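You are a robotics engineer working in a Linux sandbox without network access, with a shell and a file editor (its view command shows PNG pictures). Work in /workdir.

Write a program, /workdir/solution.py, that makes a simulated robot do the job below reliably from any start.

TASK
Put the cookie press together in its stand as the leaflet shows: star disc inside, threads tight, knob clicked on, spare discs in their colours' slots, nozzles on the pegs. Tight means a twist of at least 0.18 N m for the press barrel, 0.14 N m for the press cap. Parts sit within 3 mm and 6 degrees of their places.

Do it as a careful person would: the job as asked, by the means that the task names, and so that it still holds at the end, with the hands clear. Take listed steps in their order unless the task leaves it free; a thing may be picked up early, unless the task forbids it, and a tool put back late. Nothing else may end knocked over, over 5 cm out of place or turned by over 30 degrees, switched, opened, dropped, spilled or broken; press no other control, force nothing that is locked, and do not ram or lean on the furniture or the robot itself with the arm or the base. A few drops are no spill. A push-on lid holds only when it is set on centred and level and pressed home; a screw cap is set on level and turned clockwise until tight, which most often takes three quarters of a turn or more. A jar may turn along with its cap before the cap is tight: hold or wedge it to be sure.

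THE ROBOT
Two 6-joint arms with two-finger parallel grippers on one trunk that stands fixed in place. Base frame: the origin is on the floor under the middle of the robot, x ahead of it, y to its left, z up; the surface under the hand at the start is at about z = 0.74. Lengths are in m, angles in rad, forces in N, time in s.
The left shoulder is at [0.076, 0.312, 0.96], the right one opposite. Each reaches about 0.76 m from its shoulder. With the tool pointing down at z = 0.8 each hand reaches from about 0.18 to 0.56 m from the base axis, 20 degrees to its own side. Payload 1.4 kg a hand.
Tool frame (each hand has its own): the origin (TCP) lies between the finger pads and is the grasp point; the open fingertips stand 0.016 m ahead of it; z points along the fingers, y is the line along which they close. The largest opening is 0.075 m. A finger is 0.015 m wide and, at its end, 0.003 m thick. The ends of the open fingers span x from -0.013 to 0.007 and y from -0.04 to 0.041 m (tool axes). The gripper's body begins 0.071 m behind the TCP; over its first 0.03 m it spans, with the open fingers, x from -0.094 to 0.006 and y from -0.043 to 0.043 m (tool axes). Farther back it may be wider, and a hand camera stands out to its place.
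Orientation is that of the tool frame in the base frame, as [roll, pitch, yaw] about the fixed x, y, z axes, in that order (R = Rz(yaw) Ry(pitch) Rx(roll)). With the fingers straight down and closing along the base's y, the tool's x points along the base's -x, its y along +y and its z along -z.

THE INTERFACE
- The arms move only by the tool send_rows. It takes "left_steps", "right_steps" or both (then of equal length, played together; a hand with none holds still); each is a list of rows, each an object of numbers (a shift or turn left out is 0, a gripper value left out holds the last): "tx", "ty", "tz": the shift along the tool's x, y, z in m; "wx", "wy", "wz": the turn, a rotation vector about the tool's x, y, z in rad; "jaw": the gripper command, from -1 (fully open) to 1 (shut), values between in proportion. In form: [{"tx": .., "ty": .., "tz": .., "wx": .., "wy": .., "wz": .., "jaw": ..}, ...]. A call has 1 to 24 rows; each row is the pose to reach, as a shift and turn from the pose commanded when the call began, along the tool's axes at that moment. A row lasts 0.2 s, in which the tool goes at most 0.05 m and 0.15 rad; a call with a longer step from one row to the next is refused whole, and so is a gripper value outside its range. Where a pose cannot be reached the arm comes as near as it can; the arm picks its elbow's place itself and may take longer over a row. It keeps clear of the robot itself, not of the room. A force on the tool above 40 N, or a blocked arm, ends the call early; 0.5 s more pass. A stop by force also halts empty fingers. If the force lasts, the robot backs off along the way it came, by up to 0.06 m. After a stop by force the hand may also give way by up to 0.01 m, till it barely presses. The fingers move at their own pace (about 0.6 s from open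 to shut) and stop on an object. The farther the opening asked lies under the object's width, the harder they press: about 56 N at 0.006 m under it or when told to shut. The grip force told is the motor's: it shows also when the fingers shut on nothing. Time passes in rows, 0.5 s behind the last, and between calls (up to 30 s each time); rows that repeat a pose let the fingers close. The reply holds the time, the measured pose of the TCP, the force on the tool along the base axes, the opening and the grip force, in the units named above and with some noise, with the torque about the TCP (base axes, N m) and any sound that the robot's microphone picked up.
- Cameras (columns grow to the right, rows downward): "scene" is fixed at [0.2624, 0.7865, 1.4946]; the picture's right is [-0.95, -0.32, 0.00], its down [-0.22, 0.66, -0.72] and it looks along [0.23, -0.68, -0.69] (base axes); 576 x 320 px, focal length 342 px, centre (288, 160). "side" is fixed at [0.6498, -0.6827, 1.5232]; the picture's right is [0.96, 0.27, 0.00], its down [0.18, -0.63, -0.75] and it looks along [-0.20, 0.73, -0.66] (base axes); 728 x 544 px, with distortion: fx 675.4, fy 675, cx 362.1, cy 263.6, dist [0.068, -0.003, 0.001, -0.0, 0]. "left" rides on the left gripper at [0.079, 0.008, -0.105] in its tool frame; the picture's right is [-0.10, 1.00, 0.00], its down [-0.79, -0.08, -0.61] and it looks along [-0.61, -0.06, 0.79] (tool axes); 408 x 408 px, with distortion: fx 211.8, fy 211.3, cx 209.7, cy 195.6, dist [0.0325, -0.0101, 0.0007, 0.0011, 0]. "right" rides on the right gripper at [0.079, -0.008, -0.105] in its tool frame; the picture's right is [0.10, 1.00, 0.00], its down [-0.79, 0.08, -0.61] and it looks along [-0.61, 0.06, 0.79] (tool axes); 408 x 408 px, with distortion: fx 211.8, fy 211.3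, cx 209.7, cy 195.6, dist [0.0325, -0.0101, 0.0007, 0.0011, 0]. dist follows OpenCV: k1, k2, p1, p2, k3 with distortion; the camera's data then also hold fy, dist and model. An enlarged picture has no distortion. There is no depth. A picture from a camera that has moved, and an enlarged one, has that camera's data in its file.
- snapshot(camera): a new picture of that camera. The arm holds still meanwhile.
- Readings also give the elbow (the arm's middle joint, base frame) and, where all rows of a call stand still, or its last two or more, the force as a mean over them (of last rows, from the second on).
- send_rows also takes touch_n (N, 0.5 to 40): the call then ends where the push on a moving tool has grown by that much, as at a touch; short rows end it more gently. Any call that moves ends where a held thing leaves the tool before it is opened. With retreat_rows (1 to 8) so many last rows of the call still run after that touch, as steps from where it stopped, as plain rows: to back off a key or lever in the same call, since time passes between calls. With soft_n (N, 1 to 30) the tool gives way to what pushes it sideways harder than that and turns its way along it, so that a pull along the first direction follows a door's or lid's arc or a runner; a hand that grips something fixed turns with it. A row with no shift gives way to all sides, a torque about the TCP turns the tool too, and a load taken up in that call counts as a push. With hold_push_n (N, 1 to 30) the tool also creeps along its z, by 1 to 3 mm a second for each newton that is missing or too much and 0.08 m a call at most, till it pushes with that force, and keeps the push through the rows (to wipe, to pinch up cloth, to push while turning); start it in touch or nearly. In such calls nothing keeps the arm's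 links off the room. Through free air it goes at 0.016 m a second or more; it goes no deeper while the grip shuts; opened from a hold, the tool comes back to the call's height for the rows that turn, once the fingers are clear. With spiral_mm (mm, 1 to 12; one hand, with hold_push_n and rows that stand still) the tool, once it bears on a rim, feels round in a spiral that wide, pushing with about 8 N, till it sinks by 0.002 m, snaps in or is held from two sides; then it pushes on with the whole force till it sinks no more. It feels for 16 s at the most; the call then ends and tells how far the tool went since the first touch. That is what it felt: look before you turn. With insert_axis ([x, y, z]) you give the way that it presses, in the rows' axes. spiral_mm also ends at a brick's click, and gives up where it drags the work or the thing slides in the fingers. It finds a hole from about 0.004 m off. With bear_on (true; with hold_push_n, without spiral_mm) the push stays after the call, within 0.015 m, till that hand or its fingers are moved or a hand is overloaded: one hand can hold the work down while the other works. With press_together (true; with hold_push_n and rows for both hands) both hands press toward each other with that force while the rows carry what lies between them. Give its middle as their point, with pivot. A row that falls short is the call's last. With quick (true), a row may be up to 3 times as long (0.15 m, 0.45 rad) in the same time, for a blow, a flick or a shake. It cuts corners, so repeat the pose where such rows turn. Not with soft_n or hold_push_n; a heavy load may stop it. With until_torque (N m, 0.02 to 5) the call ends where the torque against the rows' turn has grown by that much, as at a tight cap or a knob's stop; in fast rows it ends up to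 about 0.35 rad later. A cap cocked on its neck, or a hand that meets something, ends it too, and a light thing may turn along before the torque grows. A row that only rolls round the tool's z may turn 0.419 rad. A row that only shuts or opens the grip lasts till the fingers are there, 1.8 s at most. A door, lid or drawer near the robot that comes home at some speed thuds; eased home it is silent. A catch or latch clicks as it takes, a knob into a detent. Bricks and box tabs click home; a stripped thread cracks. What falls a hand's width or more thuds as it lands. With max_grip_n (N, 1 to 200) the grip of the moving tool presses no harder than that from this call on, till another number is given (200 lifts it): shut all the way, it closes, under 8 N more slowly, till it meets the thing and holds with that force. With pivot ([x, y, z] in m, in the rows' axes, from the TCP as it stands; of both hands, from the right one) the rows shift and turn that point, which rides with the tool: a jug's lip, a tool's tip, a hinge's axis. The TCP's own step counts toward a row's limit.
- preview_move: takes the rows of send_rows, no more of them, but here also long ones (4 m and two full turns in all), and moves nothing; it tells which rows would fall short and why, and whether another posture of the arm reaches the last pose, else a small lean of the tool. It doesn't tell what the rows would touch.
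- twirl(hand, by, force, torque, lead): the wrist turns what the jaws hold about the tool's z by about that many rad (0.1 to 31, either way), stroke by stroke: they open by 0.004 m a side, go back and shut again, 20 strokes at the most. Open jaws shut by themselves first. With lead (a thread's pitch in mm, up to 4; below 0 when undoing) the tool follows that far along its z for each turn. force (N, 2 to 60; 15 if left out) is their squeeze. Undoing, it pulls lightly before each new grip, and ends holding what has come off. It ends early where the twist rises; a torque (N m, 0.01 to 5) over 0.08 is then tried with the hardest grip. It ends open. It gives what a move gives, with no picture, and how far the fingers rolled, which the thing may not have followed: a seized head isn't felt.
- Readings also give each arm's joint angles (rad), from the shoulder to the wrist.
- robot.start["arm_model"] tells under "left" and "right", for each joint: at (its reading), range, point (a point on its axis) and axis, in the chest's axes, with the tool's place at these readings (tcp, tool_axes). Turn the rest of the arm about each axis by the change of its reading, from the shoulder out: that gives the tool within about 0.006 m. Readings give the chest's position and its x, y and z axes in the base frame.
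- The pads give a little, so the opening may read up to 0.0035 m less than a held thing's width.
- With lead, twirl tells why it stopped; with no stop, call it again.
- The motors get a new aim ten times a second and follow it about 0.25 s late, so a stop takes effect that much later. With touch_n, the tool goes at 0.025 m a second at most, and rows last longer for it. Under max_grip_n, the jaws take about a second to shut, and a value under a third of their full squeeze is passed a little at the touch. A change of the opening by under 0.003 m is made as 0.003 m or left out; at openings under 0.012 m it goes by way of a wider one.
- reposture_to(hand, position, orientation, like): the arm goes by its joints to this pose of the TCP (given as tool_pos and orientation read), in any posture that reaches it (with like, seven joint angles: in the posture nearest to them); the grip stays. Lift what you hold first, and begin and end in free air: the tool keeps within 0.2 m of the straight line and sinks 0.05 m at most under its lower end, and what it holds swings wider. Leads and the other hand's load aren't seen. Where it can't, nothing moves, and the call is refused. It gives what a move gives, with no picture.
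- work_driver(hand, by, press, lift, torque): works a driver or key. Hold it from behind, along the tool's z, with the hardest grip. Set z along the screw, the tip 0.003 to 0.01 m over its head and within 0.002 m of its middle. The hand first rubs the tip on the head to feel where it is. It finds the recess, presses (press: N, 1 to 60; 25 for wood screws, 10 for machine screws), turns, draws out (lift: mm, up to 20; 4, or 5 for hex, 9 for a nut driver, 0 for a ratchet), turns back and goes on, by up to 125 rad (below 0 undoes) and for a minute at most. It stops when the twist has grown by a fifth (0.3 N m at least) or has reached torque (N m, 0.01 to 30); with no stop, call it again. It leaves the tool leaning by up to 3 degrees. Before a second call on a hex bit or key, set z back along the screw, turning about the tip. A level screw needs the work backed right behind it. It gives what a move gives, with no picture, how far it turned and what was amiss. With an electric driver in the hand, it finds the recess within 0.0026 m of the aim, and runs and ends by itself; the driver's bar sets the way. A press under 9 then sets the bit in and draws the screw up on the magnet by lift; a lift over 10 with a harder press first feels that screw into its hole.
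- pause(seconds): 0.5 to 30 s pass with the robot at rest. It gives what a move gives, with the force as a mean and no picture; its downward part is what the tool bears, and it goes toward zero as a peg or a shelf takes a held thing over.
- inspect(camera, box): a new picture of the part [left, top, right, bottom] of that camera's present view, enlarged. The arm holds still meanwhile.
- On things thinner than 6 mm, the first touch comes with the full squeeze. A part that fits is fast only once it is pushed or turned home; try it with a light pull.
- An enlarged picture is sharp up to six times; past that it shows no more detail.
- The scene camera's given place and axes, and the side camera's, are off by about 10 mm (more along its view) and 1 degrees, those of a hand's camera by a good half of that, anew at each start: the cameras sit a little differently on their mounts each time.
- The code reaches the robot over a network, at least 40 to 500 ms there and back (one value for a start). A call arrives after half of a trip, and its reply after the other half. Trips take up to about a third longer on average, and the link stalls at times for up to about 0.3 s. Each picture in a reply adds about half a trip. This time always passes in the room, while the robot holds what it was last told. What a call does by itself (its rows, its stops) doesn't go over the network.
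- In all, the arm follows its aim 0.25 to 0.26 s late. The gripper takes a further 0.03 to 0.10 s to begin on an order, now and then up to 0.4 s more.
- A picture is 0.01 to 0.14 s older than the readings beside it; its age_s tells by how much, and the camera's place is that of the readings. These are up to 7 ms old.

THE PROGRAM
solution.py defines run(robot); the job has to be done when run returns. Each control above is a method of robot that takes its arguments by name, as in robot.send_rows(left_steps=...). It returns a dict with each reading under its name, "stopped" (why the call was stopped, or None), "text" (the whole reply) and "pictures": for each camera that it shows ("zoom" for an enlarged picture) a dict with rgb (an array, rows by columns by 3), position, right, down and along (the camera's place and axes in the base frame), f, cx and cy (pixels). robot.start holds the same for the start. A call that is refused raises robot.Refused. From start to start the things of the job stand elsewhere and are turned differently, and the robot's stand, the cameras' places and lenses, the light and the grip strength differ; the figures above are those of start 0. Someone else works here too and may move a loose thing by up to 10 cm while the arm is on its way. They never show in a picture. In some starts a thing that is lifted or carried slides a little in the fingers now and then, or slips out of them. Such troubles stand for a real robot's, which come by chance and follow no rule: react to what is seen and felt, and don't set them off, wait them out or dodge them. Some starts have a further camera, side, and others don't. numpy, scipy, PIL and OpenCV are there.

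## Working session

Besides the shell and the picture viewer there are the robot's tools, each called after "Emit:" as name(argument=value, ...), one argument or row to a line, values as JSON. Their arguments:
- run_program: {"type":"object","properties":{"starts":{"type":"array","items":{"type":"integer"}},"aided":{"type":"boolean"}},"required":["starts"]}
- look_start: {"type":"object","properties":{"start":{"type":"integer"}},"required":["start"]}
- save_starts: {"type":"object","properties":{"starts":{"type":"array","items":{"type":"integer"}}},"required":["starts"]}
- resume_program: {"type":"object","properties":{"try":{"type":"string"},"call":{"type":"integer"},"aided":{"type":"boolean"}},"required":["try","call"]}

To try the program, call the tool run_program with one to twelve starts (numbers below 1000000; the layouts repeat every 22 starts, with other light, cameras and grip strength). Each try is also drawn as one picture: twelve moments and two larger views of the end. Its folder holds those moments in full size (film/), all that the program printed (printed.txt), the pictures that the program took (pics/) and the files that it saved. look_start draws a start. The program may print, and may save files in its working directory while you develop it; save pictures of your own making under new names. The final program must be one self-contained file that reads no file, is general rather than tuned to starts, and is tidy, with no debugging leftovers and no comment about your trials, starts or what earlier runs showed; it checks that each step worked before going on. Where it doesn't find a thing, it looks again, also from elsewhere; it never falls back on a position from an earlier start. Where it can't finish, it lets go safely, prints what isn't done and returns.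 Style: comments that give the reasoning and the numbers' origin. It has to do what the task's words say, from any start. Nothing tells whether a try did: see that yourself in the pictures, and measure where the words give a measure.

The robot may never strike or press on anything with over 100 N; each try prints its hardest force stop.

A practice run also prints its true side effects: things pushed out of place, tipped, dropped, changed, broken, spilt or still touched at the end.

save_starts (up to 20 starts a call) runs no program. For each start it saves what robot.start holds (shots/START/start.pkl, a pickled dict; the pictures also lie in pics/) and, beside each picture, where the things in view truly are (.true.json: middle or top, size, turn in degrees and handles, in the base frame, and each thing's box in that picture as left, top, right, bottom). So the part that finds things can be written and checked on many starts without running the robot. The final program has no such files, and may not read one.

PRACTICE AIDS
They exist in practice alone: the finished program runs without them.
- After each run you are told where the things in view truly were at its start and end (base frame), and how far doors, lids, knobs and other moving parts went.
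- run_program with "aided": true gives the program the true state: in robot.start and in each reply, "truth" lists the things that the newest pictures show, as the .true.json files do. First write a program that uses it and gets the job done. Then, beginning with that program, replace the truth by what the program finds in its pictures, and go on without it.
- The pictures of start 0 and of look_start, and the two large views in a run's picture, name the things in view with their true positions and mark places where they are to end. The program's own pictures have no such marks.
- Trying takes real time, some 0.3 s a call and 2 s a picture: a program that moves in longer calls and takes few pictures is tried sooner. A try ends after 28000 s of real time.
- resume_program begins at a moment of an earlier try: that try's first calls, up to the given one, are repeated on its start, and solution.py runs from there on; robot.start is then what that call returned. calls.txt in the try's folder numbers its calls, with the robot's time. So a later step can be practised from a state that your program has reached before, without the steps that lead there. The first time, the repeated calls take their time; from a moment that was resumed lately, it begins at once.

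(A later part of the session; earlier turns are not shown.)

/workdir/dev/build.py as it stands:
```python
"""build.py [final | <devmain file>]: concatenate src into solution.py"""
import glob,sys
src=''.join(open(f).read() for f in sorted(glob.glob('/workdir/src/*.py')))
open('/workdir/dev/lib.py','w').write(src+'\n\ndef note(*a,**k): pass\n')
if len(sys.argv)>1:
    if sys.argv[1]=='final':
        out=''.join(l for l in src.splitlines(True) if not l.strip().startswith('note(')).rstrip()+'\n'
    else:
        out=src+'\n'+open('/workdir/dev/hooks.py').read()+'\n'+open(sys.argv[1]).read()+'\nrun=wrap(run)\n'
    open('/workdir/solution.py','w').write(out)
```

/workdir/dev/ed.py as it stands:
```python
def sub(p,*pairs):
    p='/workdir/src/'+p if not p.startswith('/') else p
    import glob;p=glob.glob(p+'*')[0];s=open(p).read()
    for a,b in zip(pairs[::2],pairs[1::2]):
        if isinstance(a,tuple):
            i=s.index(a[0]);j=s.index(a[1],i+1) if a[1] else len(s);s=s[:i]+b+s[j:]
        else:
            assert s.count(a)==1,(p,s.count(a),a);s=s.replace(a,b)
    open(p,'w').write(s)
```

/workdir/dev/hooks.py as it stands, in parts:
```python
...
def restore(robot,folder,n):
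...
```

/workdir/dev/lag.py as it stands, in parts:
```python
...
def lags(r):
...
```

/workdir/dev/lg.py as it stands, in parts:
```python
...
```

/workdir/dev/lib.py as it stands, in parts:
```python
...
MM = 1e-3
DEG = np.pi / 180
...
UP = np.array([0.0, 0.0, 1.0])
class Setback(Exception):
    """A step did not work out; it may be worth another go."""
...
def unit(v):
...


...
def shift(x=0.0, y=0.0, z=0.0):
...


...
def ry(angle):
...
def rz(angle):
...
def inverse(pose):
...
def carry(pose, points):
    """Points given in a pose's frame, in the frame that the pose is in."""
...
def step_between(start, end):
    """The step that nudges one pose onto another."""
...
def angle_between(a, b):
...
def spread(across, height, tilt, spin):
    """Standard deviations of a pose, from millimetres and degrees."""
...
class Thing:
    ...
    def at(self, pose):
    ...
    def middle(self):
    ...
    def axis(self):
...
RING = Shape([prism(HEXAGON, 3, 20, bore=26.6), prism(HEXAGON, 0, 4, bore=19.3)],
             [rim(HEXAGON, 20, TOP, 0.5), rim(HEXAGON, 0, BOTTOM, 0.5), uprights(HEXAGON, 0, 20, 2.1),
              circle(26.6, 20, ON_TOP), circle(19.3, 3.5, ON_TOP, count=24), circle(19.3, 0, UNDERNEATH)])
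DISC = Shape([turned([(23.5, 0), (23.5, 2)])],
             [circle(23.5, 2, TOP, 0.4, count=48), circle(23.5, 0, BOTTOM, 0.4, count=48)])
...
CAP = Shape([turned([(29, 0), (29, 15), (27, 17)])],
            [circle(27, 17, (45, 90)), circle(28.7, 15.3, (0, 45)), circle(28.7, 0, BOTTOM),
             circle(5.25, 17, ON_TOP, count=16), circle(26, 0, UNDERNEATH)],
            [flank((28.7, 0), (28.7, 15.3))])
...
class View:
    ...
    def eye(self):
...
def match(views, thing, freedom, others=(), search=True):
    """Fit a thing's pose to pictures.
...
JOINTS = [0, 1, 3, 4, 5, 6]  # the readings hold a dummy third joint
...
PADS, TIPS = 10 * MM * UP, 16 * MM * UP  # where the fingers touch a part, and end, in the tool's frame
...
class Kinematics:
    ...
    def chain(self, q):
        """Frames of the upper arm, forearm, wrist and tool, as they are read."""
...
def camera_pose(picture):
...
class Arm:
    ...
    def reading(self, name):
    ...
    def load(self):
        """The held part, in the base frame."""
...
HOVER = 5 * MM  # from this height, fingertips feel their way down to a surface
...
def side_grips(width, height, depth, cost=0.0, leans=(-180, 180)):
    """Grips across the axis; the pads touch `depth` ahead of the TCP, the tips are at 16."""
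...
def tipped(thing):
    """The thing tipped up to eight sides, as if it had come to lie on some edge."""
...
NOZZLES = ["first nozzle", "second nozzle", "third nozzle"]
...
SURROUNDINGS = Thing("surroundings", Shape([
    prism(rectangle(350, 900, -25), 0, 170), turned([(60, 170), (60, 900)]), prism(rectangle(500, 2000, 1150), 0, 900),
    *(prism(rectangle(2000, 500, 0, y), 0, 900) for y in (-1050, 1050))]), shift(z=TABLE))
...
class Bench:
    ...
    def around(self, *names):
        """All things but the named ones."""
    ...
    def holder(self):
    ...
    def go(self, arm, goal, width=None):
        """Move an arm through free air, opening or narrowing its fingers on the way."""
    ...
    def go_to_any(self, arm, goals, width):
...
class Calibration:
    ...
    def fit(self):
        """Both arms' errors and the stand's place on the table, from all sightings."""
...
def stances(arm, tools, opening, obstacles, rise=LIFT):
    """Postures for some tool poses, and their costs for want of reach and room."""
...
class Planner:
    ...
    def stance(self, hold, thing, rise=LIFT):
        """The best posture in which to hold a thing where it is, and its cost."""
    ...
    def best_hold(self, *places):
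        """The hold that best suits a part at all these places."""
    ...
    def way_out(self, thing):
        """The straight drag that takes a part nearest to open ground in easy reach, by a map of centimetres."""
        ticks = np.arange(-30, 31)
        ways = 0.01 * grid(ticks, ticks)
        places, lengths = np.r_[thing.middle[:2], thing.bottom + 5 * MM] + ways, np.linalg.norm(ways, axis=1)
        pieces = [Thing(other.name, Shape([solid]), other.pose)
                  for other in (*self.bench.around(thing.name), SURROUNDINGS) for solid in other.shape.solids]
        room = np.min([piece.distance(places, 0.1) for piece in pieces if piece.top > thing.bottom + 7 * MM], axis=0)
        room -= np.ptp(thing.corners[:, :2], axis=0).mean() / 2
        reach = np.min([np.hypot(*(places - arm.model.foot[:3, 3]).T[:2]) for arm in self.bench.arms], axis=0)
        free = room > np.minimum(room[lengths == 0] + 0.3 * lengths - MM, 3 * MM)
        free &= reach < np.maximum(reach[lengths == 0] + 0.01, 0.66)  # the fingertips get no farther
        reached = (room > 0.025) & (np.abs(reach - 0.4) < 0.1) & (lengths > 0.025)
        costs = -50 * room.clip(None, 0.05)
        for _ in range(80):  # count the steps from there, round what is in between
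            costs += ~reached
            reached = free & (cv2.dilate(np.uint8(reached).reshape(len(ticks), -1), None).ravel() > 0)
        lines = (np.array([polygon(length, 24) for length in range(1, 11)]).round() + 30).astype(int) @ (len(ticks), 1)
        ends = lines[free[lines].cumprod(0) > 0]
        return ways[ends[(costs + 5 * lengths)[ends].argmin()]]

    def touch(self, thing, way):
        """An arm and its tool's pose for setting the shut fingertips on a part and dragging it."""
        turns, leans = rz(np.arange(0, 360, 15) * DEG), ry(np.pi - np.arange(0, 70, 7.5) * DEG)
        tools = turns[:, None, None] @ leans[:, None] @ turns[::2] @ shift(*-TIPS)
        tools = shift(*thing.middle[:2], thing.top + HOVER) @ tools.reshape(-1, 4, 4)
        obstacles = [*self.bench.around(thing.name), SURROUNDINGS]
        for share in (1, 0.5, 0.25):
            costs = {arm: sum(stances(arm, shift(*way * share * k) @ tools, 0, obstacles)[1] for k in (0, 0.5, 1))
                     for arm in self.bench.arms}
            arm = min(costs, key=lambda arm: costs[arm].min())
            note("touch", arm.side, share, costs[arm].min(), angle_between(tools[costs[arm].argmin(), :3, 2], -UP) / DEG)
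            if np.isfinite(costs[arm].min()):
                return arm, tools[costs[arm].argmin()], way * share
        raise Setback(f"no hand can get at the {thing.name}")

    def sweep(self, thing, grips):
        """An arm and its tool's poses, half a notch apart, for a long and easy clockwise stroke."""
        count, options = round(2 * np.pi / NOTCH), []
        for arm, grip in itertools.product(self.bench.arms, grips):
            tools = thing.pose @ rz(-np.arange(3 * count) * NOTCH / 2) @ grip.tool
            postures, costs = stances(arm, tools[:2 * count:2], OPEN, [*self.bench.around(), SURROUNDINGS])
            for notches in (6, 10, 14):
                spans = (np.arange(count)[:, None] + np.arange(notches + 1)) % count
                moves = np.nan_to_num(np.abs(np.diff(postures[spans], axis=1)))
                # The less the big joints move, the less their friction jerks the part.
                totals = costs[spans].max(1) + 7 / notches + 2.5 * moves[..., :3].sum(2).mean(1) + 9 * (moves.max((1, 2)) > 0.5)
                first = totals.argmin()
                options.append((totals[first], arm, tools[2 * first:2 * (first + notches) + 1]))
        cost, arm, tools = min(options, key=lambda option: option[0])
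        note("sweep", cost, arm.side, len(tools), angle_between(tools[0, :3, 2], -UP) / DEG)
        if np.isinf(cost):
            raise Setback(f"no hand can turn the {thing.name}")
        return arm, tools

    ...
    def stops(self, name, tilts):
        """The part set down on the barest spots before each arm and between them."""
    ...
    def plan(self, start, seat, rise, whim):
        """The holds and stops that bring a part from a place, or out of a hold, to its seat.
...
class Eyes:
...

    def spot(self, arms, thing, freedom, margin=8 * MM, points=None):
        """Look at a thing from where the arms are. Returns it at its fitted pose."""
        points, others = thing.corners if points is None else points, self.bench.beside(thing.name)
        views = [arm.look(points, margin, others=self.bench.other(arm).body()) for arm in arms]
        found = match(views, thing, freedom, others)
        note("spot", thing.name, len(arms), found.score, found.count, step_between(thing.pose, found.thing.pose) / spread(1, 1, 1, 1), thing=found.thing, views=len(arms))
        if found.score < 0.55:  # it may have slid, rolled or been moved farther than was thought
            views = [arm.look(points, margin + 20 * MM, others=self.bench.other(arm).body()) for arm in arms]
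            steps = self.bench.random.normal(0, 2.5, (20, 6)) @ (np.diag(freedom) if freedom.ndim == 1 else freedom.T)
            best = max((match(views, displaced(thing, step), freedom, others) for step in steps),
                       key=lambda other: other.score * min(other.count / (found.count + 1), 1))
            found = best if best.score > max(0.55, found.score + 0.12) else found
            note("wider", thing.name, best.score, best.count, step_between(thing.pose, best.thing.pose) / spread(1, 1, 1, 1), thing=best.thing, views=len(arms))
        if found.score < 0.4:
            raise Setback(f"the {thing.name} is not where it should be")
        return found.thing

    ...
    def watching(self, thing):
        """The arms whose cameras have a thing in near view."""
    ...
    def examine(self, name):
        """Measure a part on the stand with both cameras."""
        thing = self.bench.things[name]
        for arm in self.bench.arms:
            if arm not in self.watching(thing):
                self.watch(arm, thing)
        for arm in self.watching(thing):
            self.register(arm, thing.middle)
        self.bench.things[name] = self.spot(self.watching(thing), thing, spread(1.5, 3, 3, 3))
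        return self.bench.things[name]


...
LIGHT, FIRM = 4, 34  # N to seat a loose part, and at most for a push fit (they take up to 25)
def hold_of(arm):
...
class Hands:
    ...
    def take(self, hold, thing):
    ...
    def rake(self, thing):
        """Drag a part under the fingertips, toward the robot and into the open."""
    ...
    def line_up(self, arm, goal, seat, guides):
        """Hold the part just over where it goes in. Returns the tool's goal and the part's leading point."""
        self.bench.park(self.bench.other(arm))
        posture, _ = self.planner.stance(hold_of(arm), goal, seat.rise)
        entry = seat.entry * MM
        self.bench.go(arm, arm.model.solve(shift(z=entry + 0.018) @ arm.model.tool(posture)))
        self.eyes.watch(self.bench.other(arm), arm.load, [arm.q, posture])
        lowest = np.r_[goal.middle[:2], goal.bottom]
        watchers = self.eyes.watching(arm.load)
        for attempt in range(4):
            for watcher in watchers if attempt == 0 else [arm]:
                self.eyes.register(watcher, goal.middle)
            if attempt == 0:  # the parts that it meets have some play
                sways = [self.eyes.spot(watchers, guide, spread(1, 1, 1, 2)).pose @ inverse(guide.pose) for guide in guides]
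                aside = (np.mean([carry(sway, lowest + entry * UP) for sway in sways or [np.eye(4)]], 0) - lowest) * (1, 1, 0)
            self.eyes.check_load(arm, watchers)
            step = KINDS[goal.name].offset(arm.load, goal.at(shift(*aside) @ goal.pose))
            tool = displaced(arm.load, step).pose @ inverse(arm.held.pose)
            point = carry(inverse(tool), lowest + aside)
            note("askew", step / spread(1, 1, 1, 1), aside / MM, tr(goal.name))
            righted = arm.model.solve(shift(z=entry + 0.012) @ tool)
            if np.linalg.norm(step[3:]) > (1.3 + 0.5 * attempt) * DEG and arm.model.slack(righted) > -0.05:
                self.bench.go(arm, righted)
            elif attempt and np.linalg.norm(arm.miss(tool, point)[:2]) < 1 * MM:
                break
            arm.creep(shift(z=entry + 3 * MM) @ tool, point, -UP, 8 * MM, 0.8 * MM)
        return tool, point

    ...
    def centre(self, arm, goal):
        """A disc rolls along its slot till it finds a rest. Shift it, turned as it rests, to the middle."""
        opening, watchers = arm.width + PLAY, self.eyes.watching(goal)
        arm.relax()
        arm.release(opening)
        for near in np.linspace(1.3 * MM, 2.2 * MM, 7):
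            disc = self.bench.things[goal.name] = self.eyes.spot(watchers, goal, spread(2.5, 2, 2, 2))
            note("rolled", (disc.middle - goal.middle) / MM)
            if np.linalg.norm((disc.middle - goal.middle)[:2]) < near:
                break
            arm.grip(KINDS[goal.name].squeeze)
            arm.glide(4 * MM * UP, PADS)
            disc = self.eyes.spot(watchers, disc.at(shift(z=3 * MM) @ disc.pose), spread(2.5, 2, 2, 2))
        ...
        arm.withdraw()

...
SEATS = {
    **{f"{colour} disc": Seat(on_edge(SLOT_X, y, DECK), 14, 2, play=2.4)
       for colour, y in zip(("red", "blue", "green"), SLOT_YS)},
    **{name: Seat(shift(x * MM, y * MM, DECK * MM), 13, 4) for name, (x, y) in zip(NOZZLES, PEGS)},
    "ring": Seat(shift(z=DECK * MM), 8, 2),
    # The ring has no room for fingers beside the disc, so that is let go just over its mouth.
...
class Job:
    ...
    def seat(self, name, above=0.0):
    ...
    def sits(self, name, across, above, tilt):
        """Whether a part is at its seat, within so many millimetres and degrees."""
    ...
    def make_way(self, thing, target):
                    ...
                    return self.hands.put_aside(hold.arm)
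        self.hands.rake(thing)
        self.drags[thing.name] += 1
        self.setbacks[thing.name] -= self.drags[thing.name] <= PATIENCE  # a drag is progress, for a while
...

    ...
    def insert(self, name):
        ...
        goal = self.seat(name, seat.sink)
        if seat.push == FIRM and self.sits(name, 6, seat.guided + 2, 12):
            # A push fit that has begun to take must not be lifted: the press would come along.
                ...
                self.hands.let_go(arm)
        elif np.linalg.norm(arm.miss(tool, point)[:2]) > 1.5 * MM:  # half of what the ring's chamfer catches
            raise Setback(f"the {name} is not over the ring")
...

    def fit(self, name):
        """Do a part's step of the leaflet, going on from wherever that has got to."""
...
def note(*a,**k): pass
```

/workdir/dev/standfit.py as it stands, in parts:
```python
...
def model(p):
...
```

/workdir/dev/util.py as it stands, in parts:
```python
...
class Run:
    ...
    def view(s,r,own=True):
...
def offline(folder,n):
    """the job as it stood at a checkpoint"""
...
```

```bash
cd /workdir/dev && cat > t44.py <<'E'
from lag import *
np.set_printoptions(precision=1,suppress=True,linewidth=200)
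r=Run(eval(sys.argv[1]));a,b=int(sys.argv[2]),int(sys.argv[3]);side=sys.argv[4];L={e['n']:e for e in lags(r) if e['side']==side}
for n,name,k,o in r.log[a-1:b]:
    if n in L: print(n,'t%.1f'%o['t'],'aim',L[n]['P'][:3,3]*1000,'read',np.array(o[side+'_tool_pos'])*1000,'lag',(L[n]['aim']-L[n]['q'])/DEG,'w',o[side+'_gripper_width'])
    elif n in r.byn and r.byn[n]['side']==side: print(n,'    pic',np.array(r.byn[n]['readings'][side+'_tool_pos'])*1000)
E
python3 t44.py "(39,101)" 834 864 left; python3 lg.py 39 101 826 860 | grep "spot stand"
```

```text
834 t889.9 aim [557.5 118.8 804.5] read [559.4 119.  809.7] lag [ 0.2  0.7 -0.2  0.1  0.3  0.1] w 0.0459
835 t891.0 aim [556.  119.2 797.5] read [557.9 118.7 803.6] lag [ 0.1  0.5  0.4 -0.3  0.3  0.1] w 0.0459
836 t891.8 aim [556.6 120.8 793.9] read [558.9 119.9 801.1] lag [ 0.1  0.5  0.7 -0.6  0.3 -0. ] w 0.0459
837 t892.7 aim [555.7 118.9 791.4] read [557.9 118.5 798.7] lag [ 0.2  0.7  0.4 -0.4  0.3  0.1] w 0.0459
838     pic [557.  120.4 798.7]
839     pic [557.  120.4 798.7]
841 t894.8 aim [557.4 118.6 805.4] read [557.6 119.8 807.2] lag [ 0.3  0.7 -0.7  0.3  0.6  0.4] w 0.0459
842 t895.6 aim [558.2 117.7 801.7] read [557.4 119.  806.5] lag [ 0.2  1.3 -1.3  0.2  0.6  0.3] w 0.0459
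843 t896.5 aim [559.9 118.6 798.2] read [558.2 119.1 801.1] lag [ 0.1  0.9 -0.9 -0.   0.5  0.1] w 0.0459
844 t897.3 aim [559.4 117.3 796.8] read [558.6 117.8 800.3] lag [ 0.2  0.9 -0.8 -0.   0.6  0.3] w 0.0459
845 t898.2 aim [559.2 119.4 799.2] read [559.1 117.5 800.3] lag [-0.   0.2  0.1 -0.   0.6  0.1] w 0.0459
846 t899.0 aim [559.1 119.9 799.5] read [558.5 119.  798.9] lag [ 0.   0.1 -0.2  0.1  0.5  0. ] w 0.0459
847     pic [557.6 120.6 798.7]
848     pic [557.6 120.7 798.7]
850 t900.7 aim [559.6 117.2 796.3] read [558.9 117.7 799.2] lag [ 0.2  0.9 -0.9  0.2  0.5  0.3] w 0.0459
851 t901.6 aim [559.5 120.  801.8] read [559.  120.3 798.7] lag [ 0.1 -0.  -0.4  0.4  0.5 -0. ] w 0.0459
852 t902.5 aim [559.6 117.4 797.4] read [558.3 118.5 799. ] lag [ 0.2  0.9 -1.2  0.4  0.5  0.2] w 0.0459
853 t903.3 aim [560.9 119.1 796.6] read [558.8 118.9 799.2] lag [ 0.   1.  -1.1  0.2  0.5  0. ] w 0.0459
854     pic [558.1 120.6 798.7]
855     pic [558.1 120.6 798.7]
857 t905.0 aim [558.4 118.4 802.1] read [557.9 118.7 798.5] lag [ 0.1 -0.  -0.7  0.6  0.5  0.1] w 0.0459
858 t905.9 aim [561.1 119.4 797.5] read [558.4 119.7 798. ] lag [ 0.   0.9 -1.5  0.4  0.5 -0. ] w 0.0459
859 t906.7 aim [561.4 119.3 797. ] read [560.2 118.5 799.6] lag [-0.   0.9 -1.   0.3  0.5 -0. ] w 0.0459
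860 t907.5 aim [561.2 119.7 798.9] read [560.1 118.6 799.8] lag [-0.   0.6 -0.8  0.4  0.5 -0.1] w 0.0459
861 t908.4 aim [561.2 119.8 799.6] read [559.9 118.8 799.8] lag [-0.   0.5 -0.9  0.5  0.5 -0.1] w 0.0459
862 t909.2 aim [560.1 120.6 803. ] read [559.1 119.3 799.3] lag [-0.  -0.1 -0.5  0.6  0.5 -0.1] w 0.0459
863 t910.3 aim [560.1 120.6 803. ] read [558.4 120.4 799.2] lag [-0.  -0.1 -0.6  0.4  0.3 -0.1] w 0.0567
864 t912.5 aim [555.2 108.  845.2] read [553.4 110.8 835.1] lag [ 0.2 -0.7 -0.8  0.4  0.3  0.4] w 0.0567
[828 887s] spot stand 1 0.846 137 [-2.4 -0.4 2. 0.1 -0.1 -0.2]
[829 887s] spot stand 1 0.691 200 [-3.3 3.3 3. -0.1 0.1 0.3]
[838 893s] spot stand 1 0.843 145 [-2.6 -0.1 2.1 0. -0.1 -0.1]
[847 899s] spot stand 1 0.824 153 [-2. 0.3 2.2 0. -0.1 -0.1]
[854 903s] spot stand 1 0.830 153 [-1.9 0.6 1.9 0.1 -0.1 -0. ]
```

```bash
cd /workdir/dev && cat > t45.py <<'E'
from lag import *
np.set_printoptions(precision=2,suppress=True,linewidth=200)
for s in sys.argv[2:]:
  r=Run((int(sys.argv[1]),s));LL=lags(r)
  for side in('left','right'):
    L={e['n']:e for e in LL if e['side']==side};a=r.arms[side];D=[];Q=[];G=[];M=[]
    for n,v in r.byn.items():
        if v['side']==side and n-1 in L and n-2 in L and L[n-1]['rows']==1:
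            e=L[n-1];T=a.model.chain(e['q'])[-1];d=np.array(v['readings'][side+'_tool_pos'])-e['o'][side+'_tool_pos']
            D.append(d@T[:3,:3]*1000);Q.append((v['q']-e['q'])/DEG);G.append((e['aim']-e['q'])/DEG);M.append((e['q']-L[n-2]['q'])/DEG)
    D,Q,G,M=map(np.array,(D,Q,G,M))
    print(s,side[0],len(D),'mean',D.mean(0),'sd',D.std(0),'dq',Q.mean(0),Q.std(0))
E
python3 t45.py 39 101 102 91 96; python3 - <<'E'
import pickle
L=pickle.load(open('/workdir/runs/039_start101/log.pkl','rb'))
print([ (k,v) for k,v in L['log'][853][3].items() if k!='truth'])
E
```

```text
101 l 11 mean [ 0.05 -0.73  0.27] sd [0.6  0.72 0.36] dq [-0.03 -0.14  0.29 -0.13 -0.02 -0.07] [0.07 0.45 0.92 0.48 0.05 0.08]
101 r 14 mean [ 0.02  0.31 -0.11] sd [0.17 0.25 0.26] dq [-0.   -0.04  0.04 -0.   -0.02 -0.03] [0.03 0.14 0.23 0.12 0.08 0.04]
102 l 38 mean [0.   0.1  0.26] sd [0.72 0.84 0.5 ] dq [ 0.04  0.11 -0.22  0.05  0.06  0.06] [0.11 0.18 0.26 0.17 0.07 0.19]
102 r 11 mean [-0.61  0.18 -0.01] sd [0.35 0.33 0.3 ] dq [ 0.05 -0.06  0.08 -0.09  0.01  0.13] [0.05 0.08 0.19 0.18 0.04 0.09]
91 l 27 mean [0.01 0.72 0.45] sd [0.85 0.76 0.62] dq [-0.03  0.31 -0.53  0.2  -0.02  0.01] [0.08 0.19 0.37 0.27 0.07 0.09]
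91 r 17 mean [-0.34 -0.04 -0.11] sd [0.25 0.25 0.15] dq [-0.    0.06 -0.2   0.19 -0.06  0.05] [0.04 0.11 0.22 0.13 0.05 0.05]
96 l 31 mean [-0.07 -0.64 -0.41] sd [0.44 0.53 0.24] dq [ 0.06 -0.12  0.12  0.03  0.01  0.07] [0.05 0.09 0.14 0.12 0.06 0.09]
96 r 11 mean [ 0.09  0.37 -0.19] sd [0.24 0.1  0.15] dq [ 0.01 -0.13  0.2  -0.13 -0.01  0.12] [0.03 0.1  0.24 0.19 0.11 0.07]
[('stopped', None), ('text', '1.87 times; it has an f, cx and cy of its own'), ('1.87 times; it has an f, cx and cy of its own', '')]
```

```bash
cd /workdir/dev && cat > t45.py <<'E'
from lag import *
np.set_printoptions(precision=2,suppress=True,linewidth=200)
U=spread(1,1,1,1)
def rd(o,s):
    T=shift(*o[s+'_tool_pos']);T[:3,:3]=Rotation.from_euler('xyz',o[s+'_orientation']).as_matrix();return T
loc=lambda A,B:step_between(np.eye(4),inverse(A)@B)/U
for s in sys.argv[2:]:
  r=Run((int(sys.argv[1]),s));LL=lags(r)
  for side in('left','right'):
    L={e['n']:e for e in LL if e['side']==side};a=r.arms[side];fk=lambda o:a.model.chain(np.array(o[side+'_joint angles'])[JOINTS])[-1]
    F=np.array([loc(rd(e['o'],side),fk(e['o'])) for e in L.values()])
    D=np.array([loc(rd(L[n-1]['o'],side),a.model.chain(v['q'])[-1]) for n,v in r.byn.items() if v['side']==side and n-1 in L and L[n-1]['rows']==1])
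    # settled readings: replies of the other arm's calls
    E=[]
    for n,v in r.byn.items():
        if v['side']==side:
            for m,name,k,o in r.log[n:n+6]:
                if m in L: break
                if name!='inspect': E.append(loc(rd(o,side),a.model.chain(v['q'])[-1]));break
    E=np.array(E)
    print(s,side[0],'fk',F.mean(0),F.std(0),'start',loc(rd(r.start,side),fk(r.start)));print('   pic-reply',len(D),D.mean(0),D.std(0));print('   pic-settled',len(E),E.mean(0),E.std(0))
E
python3 t45.py 39 101 91
```

```text
101 l fk [ 0.06  0.04  0.02 -0.    0.   -0.  ] [0.33 0.33 0.28 0.05 0.06 0.06] start [0.   0.23 0.09 0.02 0.02 0.03]
   pic-reply 11 [ 0.05 -0.73  0.27  0.01 -0.03  0.05] [0.61 0.72 0.36 0.04 0.02 0.05]
   pic-settled 55 [-0.26 -0.57  0.1   0.01 -0.01  0.05] [0.54 0.66 0.35 0.04 0.05 0.04]
101 r fk [ 0.03  0.06  0.05 -0.   -0.   -0.  ] [0.36 0.31 0.3  0.06 0.06 0.06] start [ 0.25  0.21  0.01 -0.01 -0.04 -0.02]
   pic-reply 16 [ 0.    0.31 -0.09  0.01 -0.06  0.01] [0.17 0.24 0.25 0.03 0.04 0.04]
   pic-settled 35 [-0.08  0.18 -0.02 -0.   -0.07 -0.01] [0.17 0.18 0.22 0.05 0.04 0.03]
91 l fk [-0.09 -0.07  0.05  0.   -0.   -0.  ] [0.33 0.32 0.28 0.06 0.06 0.06] start [-0.12 -0.27  0.03  0.03  0.   -0.03]
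   pic-reply 31 [-0.    0.7   0.45 -0.03 -0.05 -0.05] [0.82 0.75 0.61 0.06 0.08 0.03]
   pic-settled 49 [-17.07  -2.14  16.09  -0.06   0.6    1.65] [62.22 20.19 53.72  1.49  2.7  29.78]
91 r fk [ 0.01 -0.18 -0.05 -0.    0.   -0.  ] [0.42 0.3  0.26 0.06 0.06 0.05] start [ 0.34 -0.22  0.24  0.01  0.06  0.08]
   pic-reply 19 [-0.31 -0.02 -0.11 -0.08  0.01  0.05] [0.29 0.25 0.15 0.06 0.06 0.04]
   pic-settled 79 [-1.26 10.9   2.91 -1.9   0.27  0.95] [30.46 66.07 52.4   8.58  5.33  8.37]
```

```bash
cd /workdir/dev && cat > t46.py <<'E'
from lag import *
np.set_printoptions(precision=2,suppress=True,linewidth=200)
def rd(o,s):
    T=shift(*o[s+'_tool_pos']);T[:3,:3]=Rotation.from_euler('xyz',o[s+'_orientation']).as_matrix();return T
for s in sys.argv[2:]:
  r=Run((int(sys.argv[1]),s));LL=lags(r)
  for side in('left','right'):
    L={e['n']:e for e in LL if e['side']==side};a=r.arms[side];A=[];y=[];tt=[]
    for n,v in r.byn.items():
        if v['side']==side:
            for m,name,k,o in r.log[n:n+6]:
                if m in L: break
                if name!='inspect':
                    T=rd(o,side);d=(v['readings'][side+'_tool_pos']-T[:3,3])*1000
                    if np.abs(d).max()<5: A.append(np.c_[T[:3,:3],np.eye(3)]);y.append(d);tt.append(o['t'])
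                    break
    A=np.vstack(A);y=np.ravel(y);x=np.linalg.lstsq(A,y,rcond=None)[0]
    print(s,side[0],len(y)//3,'tool',x[:3],'base',x[3:],'rms',y.std().round(2),(y-A@x).std().round(2),'at start',rd(r.start,side)[:3,:3]@x[:3]+x[3:])
  print(np.array([e[3]['chest position'] for e in r.log if 'chest position' in e[3]]).mean(0)*1000,r.start['chest position'])
E
python3 t46.py 39 101 91 102 96 89
```

```text
101 l 55 tool [-0.29 -1.02  0.93] base [-0.18  1.06  0.71] rms 0.61 0.17 at start [ 0.11  0.05 -0.23]
101 r 35 tool [-0.09  0.33  0.07] base [ 0.08 -0.24  0.02] rms 0.22 0.17 at start [ 0.17  0.1  -0.05]
[ -0.11   0.1  959.9 ] [-0.0001, 0.0001, 0.9599]
91 l 45 tool [0.77 0.65 0.7 ] base [ 1.03 -0.72  0.77] rms 0.81 0.18 at start [ 0.25 -0.06  0.08]
91 r 75 tool [-0.52 -0.47 -0.23] base [-0.25  0.3  -0.15] rms 0.46 0.34 at start [ 0.27 -0.17  0.09]
[  0.09  -0.2  960.  ] [0.0001, -0.0002, 0.96]
102 l 46 tool [0.94 0.55 0.78] base [ 1.13 -0.54  0.94] rms 0.76 0.17 at start [0.18 0.01 0.17]
102 r 78 tool [-0.42 -0.08  0.16] base [-0.2   0.    0.32] rms 0.37 0.23 at start [ 0.21 -0.08  0.15]
[ -0.01  -0.   959.9 ] [0.0, -0.0, 0.9599]
96 l 43 tool [-1.01 -0.45  0.7 ] base [-1.15  0.66  0.68] rms 0.52 0.18 at start [-0.13  0.22 -0.03]
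96 r 74 tool [ 0.05  0.15 -0.36] base [0.15 0.04 0.01] rms 0.31 0.25 at start [0.1  0.19 0.36]
[ -0.01   0.2  960.1 ] [-0.0, 0.0002, 0.9601]
89 l 50 tool [0.79 0.54 1.15] base [ 0.83 -0.75  0.83] rms 0.88 0.2 at start [ 0.04 -0.21 -0.32]
89 r 77 tool [-0.06 -0.08  0.25] base [-0.05  0.05  0.26] rms 0.21 0.2 at start [ 0.01 -0.03  0.01]
[ -0.01  -0.2  960.  ] [-0.0, -0.0002, 0.96]
```

```bash
cd /workdir/dev && python3 - <<'E'
s=open('t46.py').read()
s=s[:s.index("    print(s,side[0]")]+'''    out=[]
    for lo,hi in((1,1),(2,5),(6,30)):
        D=[]
        for n,v in r.byn.items():
            if v['side']==side and n-1 in L and lo<=L[n-1]['rows']<=hi:
                T=rd(L[n-1]['o'],side);D.append(np.r_[(v['readings'][side+'_tool_pos']-T[:3,3])*1000-np.c_[T[:3,:3],np.eye(3)]@x])
        D=np.linalg.norm(D,axis=1);out.append((len(D),np.percentile(D,[50,90,100])))
    print(s,side[0],*out)
'''
open('t47.py','w').write(s)
E
python3 t47.py 39 101 91 102
```

```text
101 l (11, array([0.33, 0.39, 0.45])) (2, array([0.48, 0.49, 0.49])) (25, array([0.32, 0.55, 0.61]))
101 r (16, array([0.29, 0.52, 1.15])) (2, array([0.39, 0.47, 0.49])) (25, array([0.23, 0.62, 1.79]))
91 l (31, array([0.35, 0.49, 0.85])) (1, array([0.23, 0.23, 0.23])) (56, array([0.31, 0.56, 0.82]))
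91 r (19, array([0.3 , 0.57, 0.81])) (1, array([0.27, 0.27, 0.27])) (33, array([0.37, 0.54, 1.2 ]))
102 l (39, array([0.28, 0.68, 1.29])) (2, array([0.45, 0.61, 0.65])) (58, array([0.3 , 0.49, 1.49]))
102 r (12, array([0.37, 0.69, 1.16])) (1, array([0.19, 0.19, 0.19])) (26, array([0.36, 0.71, 1.07]))
```

```bash
cd /workdir
grep -h -B1 "INSERTED star" runs/03[589]_*/log.txt | grep spot | cut -d' ' -f7,8 | tr '\n' ';'; cat dev/m_res.py; cd dev; cat > e6.py <<'E'
from ed import sub
sub('30','''        # The picture's pose is the freshest and finest reading of the arm.
        pose = camera_pose(picture) @ inverse(self.given_mount)
        self.readings[f"{self.side}_tool_pos"] = pose[:3, 3]
''','''        # The picture has the finest reading of the hand's turn, but its place has an offset of its own.
        pose = camera_pose(picture) @ inverse(self.given_mount)
        pose[:3, 3] = self.reading("tool_pos")
''')
sub('35','side_grips(9, 100, 7) + side_grips(9, 55, 10)),','''side_grips(9, 100, 7) + side_grips(9, 55, 10)
                    + side_grips(9, 78, 11, 0.5) + side_grips(9, 30, 10, 0.5)),''')
sub('60','0.01, 0.66)','0.01, 0.7)','(room > 0.025) & (np.abs(reach - 0.4) < 0.1) & (lengths > 0.025)','(room > 0.035) & (np.abs(reach - 0.38) < 0.1) & (lengths > 0.035)')
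E
python3 e6.py; cat > t48.py <<'E'
from util import *
np.set_printoptions(precision=0,suppress=True)
for a in sys.argv[1:]:
    f,n=a.split(':');job=offline(f.replace('_','_start'),int(n));name=pickle.load(open('/workdir/runs/'+f.replace('_','_start')+'/log.pkl','rb'))['extra']['cp'][int(n)]['label'];t=job.bench.things[name];t0=time.time()
    steps,cost=job.planner.plan(t,job.seat(name,SEATS[name].sink),SEATS[name].rise,0);print(a,name,t.middle*1000,t.axis*10,'%.1f'%cost,*map(lib.show,steps),'%.0fs'%(time.time()-t0),job.planner.way_out(t)*1000)
E
export OMP_NUM_THREADS=1 OPENBLAS_NUM_THREADS=1; python3 t48.py 039_89:1679 039_96:1652 039_89:452 038_66:749 039_96:883
```

```text
0.8744 33;0.8791 55;0.9542 37;0.8699 62;0.9365 33;0.8121 85;0.6753 88;0.9196 43;0.7933 48;0.8669 65;0.9603 39;0.5523 67;0.8694 51;0.8838 19;0.8739 45;0.9105 42;0.9134 44;def run(robot):
    job=restore(robot,FOLDER,CALL);name='star disc'
    for k in range(2):
        job.hands.free_star(job.bench.things[name],job.seat(name));print(fresh(job.bench.arms[0],name,'stand'),fresh(job.bench.arms[1],name))
        if 't0' in tr(name) or 't180' in tr(name): break
FOLDER,CALL='035_start80',893
039_89:1679 plunger [688. -56. 753.] [-1. 10. -2.] inf 2s [-20.   0.   0.]
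039_96:1652 plunger [614.  73. 762.] [ 3.  9. -3.] 3.0 L9/-60 (0.35,0.00,t0) L9/38 (0.55,0.06,t0) 4s [-30. 100.   0.]
039_89:452 green disc [ 691. -263.  741.] [ 0. -0. 10.] inf 0s [  30. -100.    0.]
038_66:749 green disc [ 685. -259.  739.] [ 1. -0. 10.] inf 0s [  30. -100.    0.]
039_96:883 star disc [498. -62. 739.] [ 0.  0. 10.] inf 0s [-40.  20.   0.]
```

```bash
cd /workdir/dev && cat > e7.py <<'E'
from ed import sub
sub('60',('    def touch','    def sweep'),'''    def touch(self, thing, way):
        """An arm and its tool's pose to drag a part with shut fingertips, and as much of the way as it can go."""
        tips = [(*thing.middle[:2], thing.top + HOVER)]
        if thing.shape not in (DISC, RING, CAP):  # the others would roll from under the tips, and are hooked
            tips = np.r_[thing.middle[:2], thing.bottom + HOVER] - np.outer(np.arange(0.015, 0.08, 0.01), unit(way))
        turns, leans = rz(np.arange(0, 360, 15) * DEG), ry(np.pi - np.arange(0, 70, 7.5) * DEG)
        tools = (turns[:, None, None] @ leans[:, None] @ turns[::2] @ shift(*-TIPS)).reshape(-1, 4, 4)
        tools = np.vstack([shift(*tip) @ tools for tip in tips])
        obstacles, arms = [*self.bench.around(thing.name), SURROUNDINGS], self.bench.arms
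        for part in (way, way / 2, way / 4):
            costs = np.array([sum(stances(arm, shift(*part * k) @ tools, 0, obstacles + [thing] * (k == 0))[1]
                                  for k in (0, 0.5, 1)) for arm in arms])
            costs += 30 * np.linalg.norm(carry(tools, TIPS) - thing.middle, axis=1)
            side, best = np.unravel_index(costs.argmin(), costs.shape)
            note("touch", side, part / MM, costs.min(), angle_between(tools[best, :3, 2], -UP) / DEG, (carry(tools[best], TIPS) - thing.middle) / MM)
            if np.isfinite(costs.min()):
                return arms[side], tools[best], part
        raise Setback(f"no hand can get at the {thing.name}")

''','''        return ways[ends[''','''        if not len(ends):  # hemmed in: up its own slope, over what it leans on
            return -0.05 * unit(thing.axis * thing.axis[2] * (1, 1, 0))
        return ways[ends[''')
sub('65','margin=8 * MM, points=None):','margin=8 * MM, points=None, rivals=()):',
'''Returns it at its fitted pose."""''','''Returns it at its fitted pose, or a rival that fits better."""''',
'''        if found.score < 0.55:''','''        for rival in rivals:
            other = match(views, rival, freedom, others)
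            note("rival", other.score, other.count)
            found = other if other.score > found.score + 0.05 and other.count > found.count / 2 else found
        if found.score < 0.55:''',
'''        self.bench.things[name] = self.spot(self.watching(thing), thing, spread(1.5, 3, 3, 3))''',
'''        rivals = tipped(thing) if name == "star disc" else ()  # it can catch on the ring's mouth
        self.bench.things[name] = self.spot(self.watching(thing), thing, spread(1.5, 3, 3, 3), rivals=rivals)''')
sub('70','''        for attempt in range(4):
            for watcher''','''        near = (1 if seat.push else 0.7) * MM  # a part that is dropped in cannot feel its way
        for attempt in range(4 if seat.push else 7):
            for watcher''','[:2]) < 1 * MM:','[:2]) < near:','-UP, 8 * MM, 0.8 * MM)\n        return tool','-UP, 8 * MM, 0.8 * near)\n        return tool')
sub('80','''        self.hands.rake(thing)
        self.drags''','''        self.drag(thing)

    def drag(self, thing):
        self.hands.rake(thing)
        self.drags''','''        if seat.push == FIRM and self.sits''','''        if name == "star disc" and self.sits(name, 8, 12, 40):  # caught in the ring, where no fingers get round it
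            self.drag(self.bench.things[name])
        if seat.push == FIRM and self.sits''','> 1.5 * MM:  # half of what the ring\'s chamfer catches','> 1 * MM:  # its play in the ring')
E
python3 e7.py; cat > m_res.py <<'E'
def run(robot):
    job=restore(robot,'039_start101',1036);job.setbacks.clear();job.setbacks.update({n:99 for n in [*NOZZLES,'barrel']})
    job.bench.things['star disc']=job.seat('star disc')
    job.run()
E
cd .. && python3 dev/build.py dev/m_res.py && python3 -c "import solution"
```

```text
(no output)
```

Emit:
resume_program(
  try="039_start101",
  call=1036,
  aided=true,
)

```text
start 101: the program ran to its end; ended at 1808 s after 762 calls; force stops 0; side effects: none; picture: runs/040_start101/film.png
truly, at the start (base frame, m): cookie press stand middle [0.56, 0.117, 0.756], turned -120.0 degrees; six-sided press ring middle [0.529, 0.397, 0.76], turned -33.0 degrees; star disc middle [0.463, -0.225, 0.761], turned 113.0 degrees; heart disc middle [0.513, -0.22, 0.773], turned 93.0 degrees; flower disc middle [0.593, -0.216, 0.773], turned 93.0 degrees; bar disc middle [0.553, -0.218, 0.773], turned 93.0 degrees; press plunger middle [0.328, -0.102, 0.753], turned 133.0 degrees; icing nozzle middle [0.573, 0.302, 0.771], turned 115.0 degrees; icing nozzle middle [0.599, 0.547, 0.75], turned 43.0 degrees; icing nozzle middle [0.436, 0.484, 0.771], turned 77.0 degrees; press barrel middle [0.515, 0.51, 0.772], turned 95.0 degrees; press cap middle [0.638, 0.403, 0.757], turned 130.0 degrees; press knob middle [0.619, -0.122, 0.763], turned 6.0 degrees; slotted drying board middle [0.531, -0.164, 0.752], turned -87.0 degrees; plain drying board middle [0.528, 0.395, 0.745], turned -90.0 degrees; striped tea towel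 middle [0.57, -0.38, 0.763], its own corners [[0.57, -0.412, 0.741], [0.68, -0.32, 0.749], [0.567, -0.325, 0.779], [0.414, -0.469, 0.741]], 21% lying open
truly, at the end (base frame, m): cookie press stand middle [0.56, 0.117, 0.756], turned -120.0 degrees; six-sided press ring middle [0.559, 0.118, 0.768], turned -60.0 degrees; star disc middle [0.558, 0.12, 0.769], turned 161.0 degrees; heart disc middle [0.544, 0.024, 0.781], turned 60.0 degrees; flower disc middle [0.515, 0.04, 0.781], turned 61.0 degrees; bar disc middle [0.487, 0.058, 0.782], turned -120.0 degrees; press plunger middle [0.328, -0.102, 0.753], turned 133.0 degrees; icing nozzle middle [0.573, 0.302, 0.771], turned 115.0 degrees; icing nozzle middle [0.655, 0.561, 0.75], turned 89.0 degrees; icing nozzle middle [0.436, 0.484, 0.771], turned 77.0 degrees; press barrel middle [0.51, 0.663, 0.764], turned 167.0 degrees; press cap middle [0.638, 0.403, 0.757], turned 130.0 degrees; press knob middle [0.617, -0.127, 0.763], turned 5.0 degrees; plain drying board middle [0.528, 0.395, 0.745], turned -90.0 degrees; striped tea towel middle [0.57, -0.38, 0.763], its own corners [[0.57, -0.412, 0.741], [0.68, -0.32, 0.749], [0.567, -0.325, 0.779], [0.414, -0.469, 0.741]], 21% lying open
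Setback: the star disc had to be dragged
Setback: the star disc had to be dragged
Setback: the star disc had to be dragged
Setback: the star disc had to be dragged
Setback: the star disc had to be dragged
Setback: the star disc had to be dragged
Setback: the star disc had to be dragged
Setback: the star disc had to be dragged
Setback: the star disc had to be dragged
Setback: the star disc had to be dragged
Setback: the star disc had to be dragged
Setback: the star disc had to be dragged
Not done: first nozzle, second nozzle, third nozzle, star disc, barrel, plunger, cap, knob
```

```bash
cd /workdir && python3 dev/lg.py 40 101 0 1075 | grep -v "found\|spot stand" | cut -c1-170 | head -24; grep -h "touch\|rake" runs/040_start101/log.txt | cut -c1-100 | head -8; cd dev; cat > t49.py <<'E'
from util import *
np.set_printoptions(precision=1,suppress=True,linewidth=200)
r=Run((40,101));r.view(r.views[0]);[r.view(v) for v in r.views[:4]]
for n,name,k,o in r.log[:32]:
    if name=='send_rows':
        s='left' if 'left_steps' in k else 'right';r.readings.update(o);a=r.arms[s];print(n,s[0],len(k[s+'_steps']),carry(a.tool,TIPS)*1000,o[s+'_wrist_force'])
E
python3 t49.py | tail -14
```

```text
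[1037 1100s] CHECKPOINT star disc
[1043 1108s] spot star disc 2 0.842 13 [-0.2 -0.1 -0.7 -0.1 0.4 -0. ]
[1043 1108s] rival 0.789 89
[1043 1108s] rival 0.906 92
[1043 1108s] rival 0.532 119
[1043 1108s] rival 0.465 73
[1043 1108s] rival 0.398 67
[1043 1108s] rival 0.493 83
[1043 1108s] rival 0.359 93
[1043 1108s] rival 0.448 84
[1043 1108s] touch 0 [-29.3 40.5 -0. ] 0.639 22.5 [ 0. 0. 15.4]
[1043 1108s] rake star disc [-29.3 40.5 -0. ]
      creep x6 31->0.3 aside max 1.3 end 1.3 held 0.0
      creep x12 30->22.0 aside max 3.8 end 3.5 held 3.2
[1064 1137s] SETBACK star disc the star disc had to be dragged [<FrameSummary file solution.py, line 2379 in run>, <FrameSummary file solution.py, line 2325 in fit>, <Fra
[1043 1108s] touch 0 [-29.3 40.5 -0. ] 0.6394 22.5 [ 0. 0. 15.4]
[1043 1108s] rake star disc [-29.3 40.5 -0. ]
[1102 1166s] touch 0 [-28.6 41. -0. ] 0.6276 22.5 [ 0. 0. 15.2]
[1102 1166s] rake star disc [-28.6 41. -0. ]
[1175 1233s] touch 0 [-31.4 38.9 -0. ] 0.6294 22.5 [ 0. 0. 15.3]
[1175 1233s] rake star disc [-31.4 38.9 -0. ]
[1238 1291s] touch 0 [-32.5 38. -0. ] 0.6297 22.5 [ 0. 0. 15.4]
[1238 1291s] rake star disc [-32.5 38. -0. ]
1053 l 1 [565.9 115.7 775.1] [-2.0, 0.3, 1.2]
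1054 l 1 [567.2 113.8 774.4] [0.1, -0.3, 2.1]
1055 l 1 [567.7 114.4 774.3] [2.0, -1.7, 2.2]
1056 l 1 [568.5 114.  774. ] [2.6, 0.2, 2.5]
1057 l 1 [568.7 114.2 774.2] [5.6, -1.7, 1.8]
1058 l 1 [568.3 113.6 774.2] [5.4, -1.0, 1.8]
1059 l 1 [568.4 114.1 773.8] [3.7, -1.9, 2.0]
1060 l 1 [568.8 114.9 773.6] [3.0, -2.0, 3.5]
1061 l 1 [568.2 113.7 773.9] [3.9, -1.2, 1.7]
1062 l 1 [568.6 114.5 773.7] [3.1, -2.3, 2.9]
1063 l 19 [530.1 154.7 768.2] [2.2, 0.0, -0.1]
1064 l 7 [523.3 157.2 791.2] [1.2, 0.7, -1.1]
1065 l 13 [ 315.   415.6 1060.1] [1.9, -0.4, 1.3]
1066 l 11 [ 309.8  130.3 1053.2] [-0.4, 1.3, -0.1]
```

```bash
cd /workdir/dev && cat > e8.py <<'E'
from ed import sub
sub('60','''        if not len(ends):  # hemmed in: up its own slope, over what it leans on
            return -0.05 * unit(thing.axis * thing.axis[2] * (1, 1, 0))
''','''        if not len(ends):
            raise Setback(f"the {thing.name} is hemmed in")
''')
sub('70','''    def rake(''','''    def empty(self, ring):
        """Take the ring and tip it out, as low as can be over a bare spot."""
        self.take(self.planner.best_hold(ring), ring)
        arm = self.bench.holder()
        for height in np.arange(0.01, 0.16, 0.02):
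            options = [self.planner.stance(hold_of(arm), stop.at(shift(z=height) @ stop.pose))
                       for stop in self.planner.stops(ring.name, (110, 130))]
            postures = [posture for posture, cost in sorted(options, key=lambda option: option[1]) if np.isfinite(cost)]
            note("empty", height, len(postures))
            if postures:
                return self.bench.go_to_any(arm, postures, None)

    def rake(''')
sub('80','''        self.drag(thing)

    def drag(self, thing):
''','','''            self.drag(self.bench.things[name])
''','''            self.done.remove("ring")
            del self.bench.things[name]
            self.hands.empty(self.bench.things["ring"])
            self.fit("ring")
            raise Setback(f"the {name} had to be tipped out")
''')
E
python3 e8.py; cd .. && python3 dev/build.py dev/m_res.py && python3 -c "import solution"
```

```text
(no output)
```

Emit:
resume_program(
  try="039_start101",
  call=1036,
  aided=true,
)

```text
start 101: the program ran to its end; ended at 1568 s after 519 calls; force stops 0; side effects: none; picture: runs/041_start101/film.png
truly, at the start (base frame, m): cookie press stand middle [0.56, 0.117, 0.756], turned -120.0 degrees; six-sided press ring middle [0.529, 0.397, 0.76], turned -33.0 degrees; star disc middle [0.463, -0.225, 0.761], turned 113.0 degrees; heart disc middle [0.513, -0.22, 0.773], turned 93.0 degrees; flower disc middle [0.593, -0.216, 0.773], turned 93.0 degrees; bar disc middle [0.553, -0.218, 0.773], turned 93.0 degrees; press plunger middle [0.328, -0.102, 0.753], turned 133.0 degrees; icing nozzle middle [0.573, 0.302, 0.771], turned 115.0 degrees; icing nozzle middle [0.599, 0.547, 0.75], turned 43.0 degrees; icing nozzle middle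 [0.436, 0.484, 0.771], turned 77.0 degrees; press barrel middle [0.515, 0.51, 0.772], turned 95.0 degrees; press cap middle [0.638, 0.403, 0.757], turned 130.0 degrees; press knob middle [0.619, -0.122, 0.763], turned 6.0 degrees; slotted drying board middle [0.531, -0.164, 0.752], turned -87.0 degrees; plain drying board middle [0.528, 0.395, 0.745], turned -90.0 degrees; striped tea towel middle [0.57, -0.38, 0.763], its own corners [[0.57, -0.412, 0.741], [0.68, -0.32, 0.749], [0.567, -0.325, 0.779], [0.414, -0.469, 0.741]], 21% lying open
truly, at the end (base frame, m): cookie press stand middle [0.56, 0.117, 0.756], turned -120.0 degrees; six-sided press ring middle [0.559, 0.117, 0.768], turned -60.0 degrees; star disc middle [0.557, 0.12, 0.769], turned 164.0 degrees; heart disc middle [0.544, 0.024, 0.782], turned 60.0 degrees; flower disc middle [0.515, 0.04, 0.782], turned 61.0 degrees; bar disc middle [0.488, 0.058, 0.782], turned -120.0 degrees; press plunger middle [0.328, -0.102, 0.753], turned 133.0 degrees; icing nozzle middle [0.573, 0.302, 0.771], turned 115.0 degrees; icing nozzle middle [0.655, 0.561, 0.75], turned 89.0 degrees; icing nozzle middle [0.436, 0.484, 0.771], turned 77.0 degrees; press barrel middle [0.51, 0.663, 0.764], turned 167.0 degrees; press cap middle [0.638, 0.403, 0.757], turned 130.0 degrees; press knob middle [0.617, -0.127, 0.763], turned 5.0 degrees; plain drying board middle [0.528, 0.395, 0.745], turned -90.0 degrees; striped tea towel middle [0.57, -0.38, 0.763], its own corners [[0.57, -0.412, 0.741], [0.68, -0.32, 0.749], [0.567, -0.325, 0.779], [0.414, -0.469, 0.741]], 21% lying open
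Setback: the star disc had to be tipped out
Setback: the star disc had to be tipped out
Setback: the star disc had to be tipped out
Setback: the star disc had to be tipped out
Setback: the star disc had to be tipped out
Setback: the star disc had to be tipped out
Not done: first nozzle, second nozzle, third nozzle, star disc, barrel, plunger, cap, knob
```

```bash
cd /workdir && grep -h "empty\|INSERTED\|askew" runs/041_start101/log.txt | cut -c1-150 | head -14; cd dev;  python3 vw.py "(41,101)" 1042r 1043r
```

```text
[1061 1128s] empty 0.01 0
[1061 1128s] empty 0.03 0
[1061 1128s] empty 0.05 0
[1061 1128s] empty 0.07 0
[1061 1128s] empty 0.09 0
[1061 1128s] empty 0.11 0
[1061 1128s] empty 0.13 0
[1061 1128s] empty 0.15 0
[1067 1134s] askew [ 3.9 -1.5 -18. -0.4 -1.2 -0.1] [0. 0. 0.] ring [0.556, 0.119, 0.786] y-60 t1
[1074 1138s] askew [ -0.3 0.1 -12.2 0.2 0.2 0. ] [0. 0. 0.] ring [0.56, 0.117, 0.78] y-60 t0
[1088 1150s] INSERTED ring [-0.5 0.5 -0. -0.2 0.3 0.3] ring [0.559, 0.118, 0.768] y-60 t0 | stand [0.56, 0.117, 0.756] y-120 t0
[1144 1202s] empty 0.01 0
[1144 1202s] empty 0.03 0
[1144 1202s] empty 0.05 0
```

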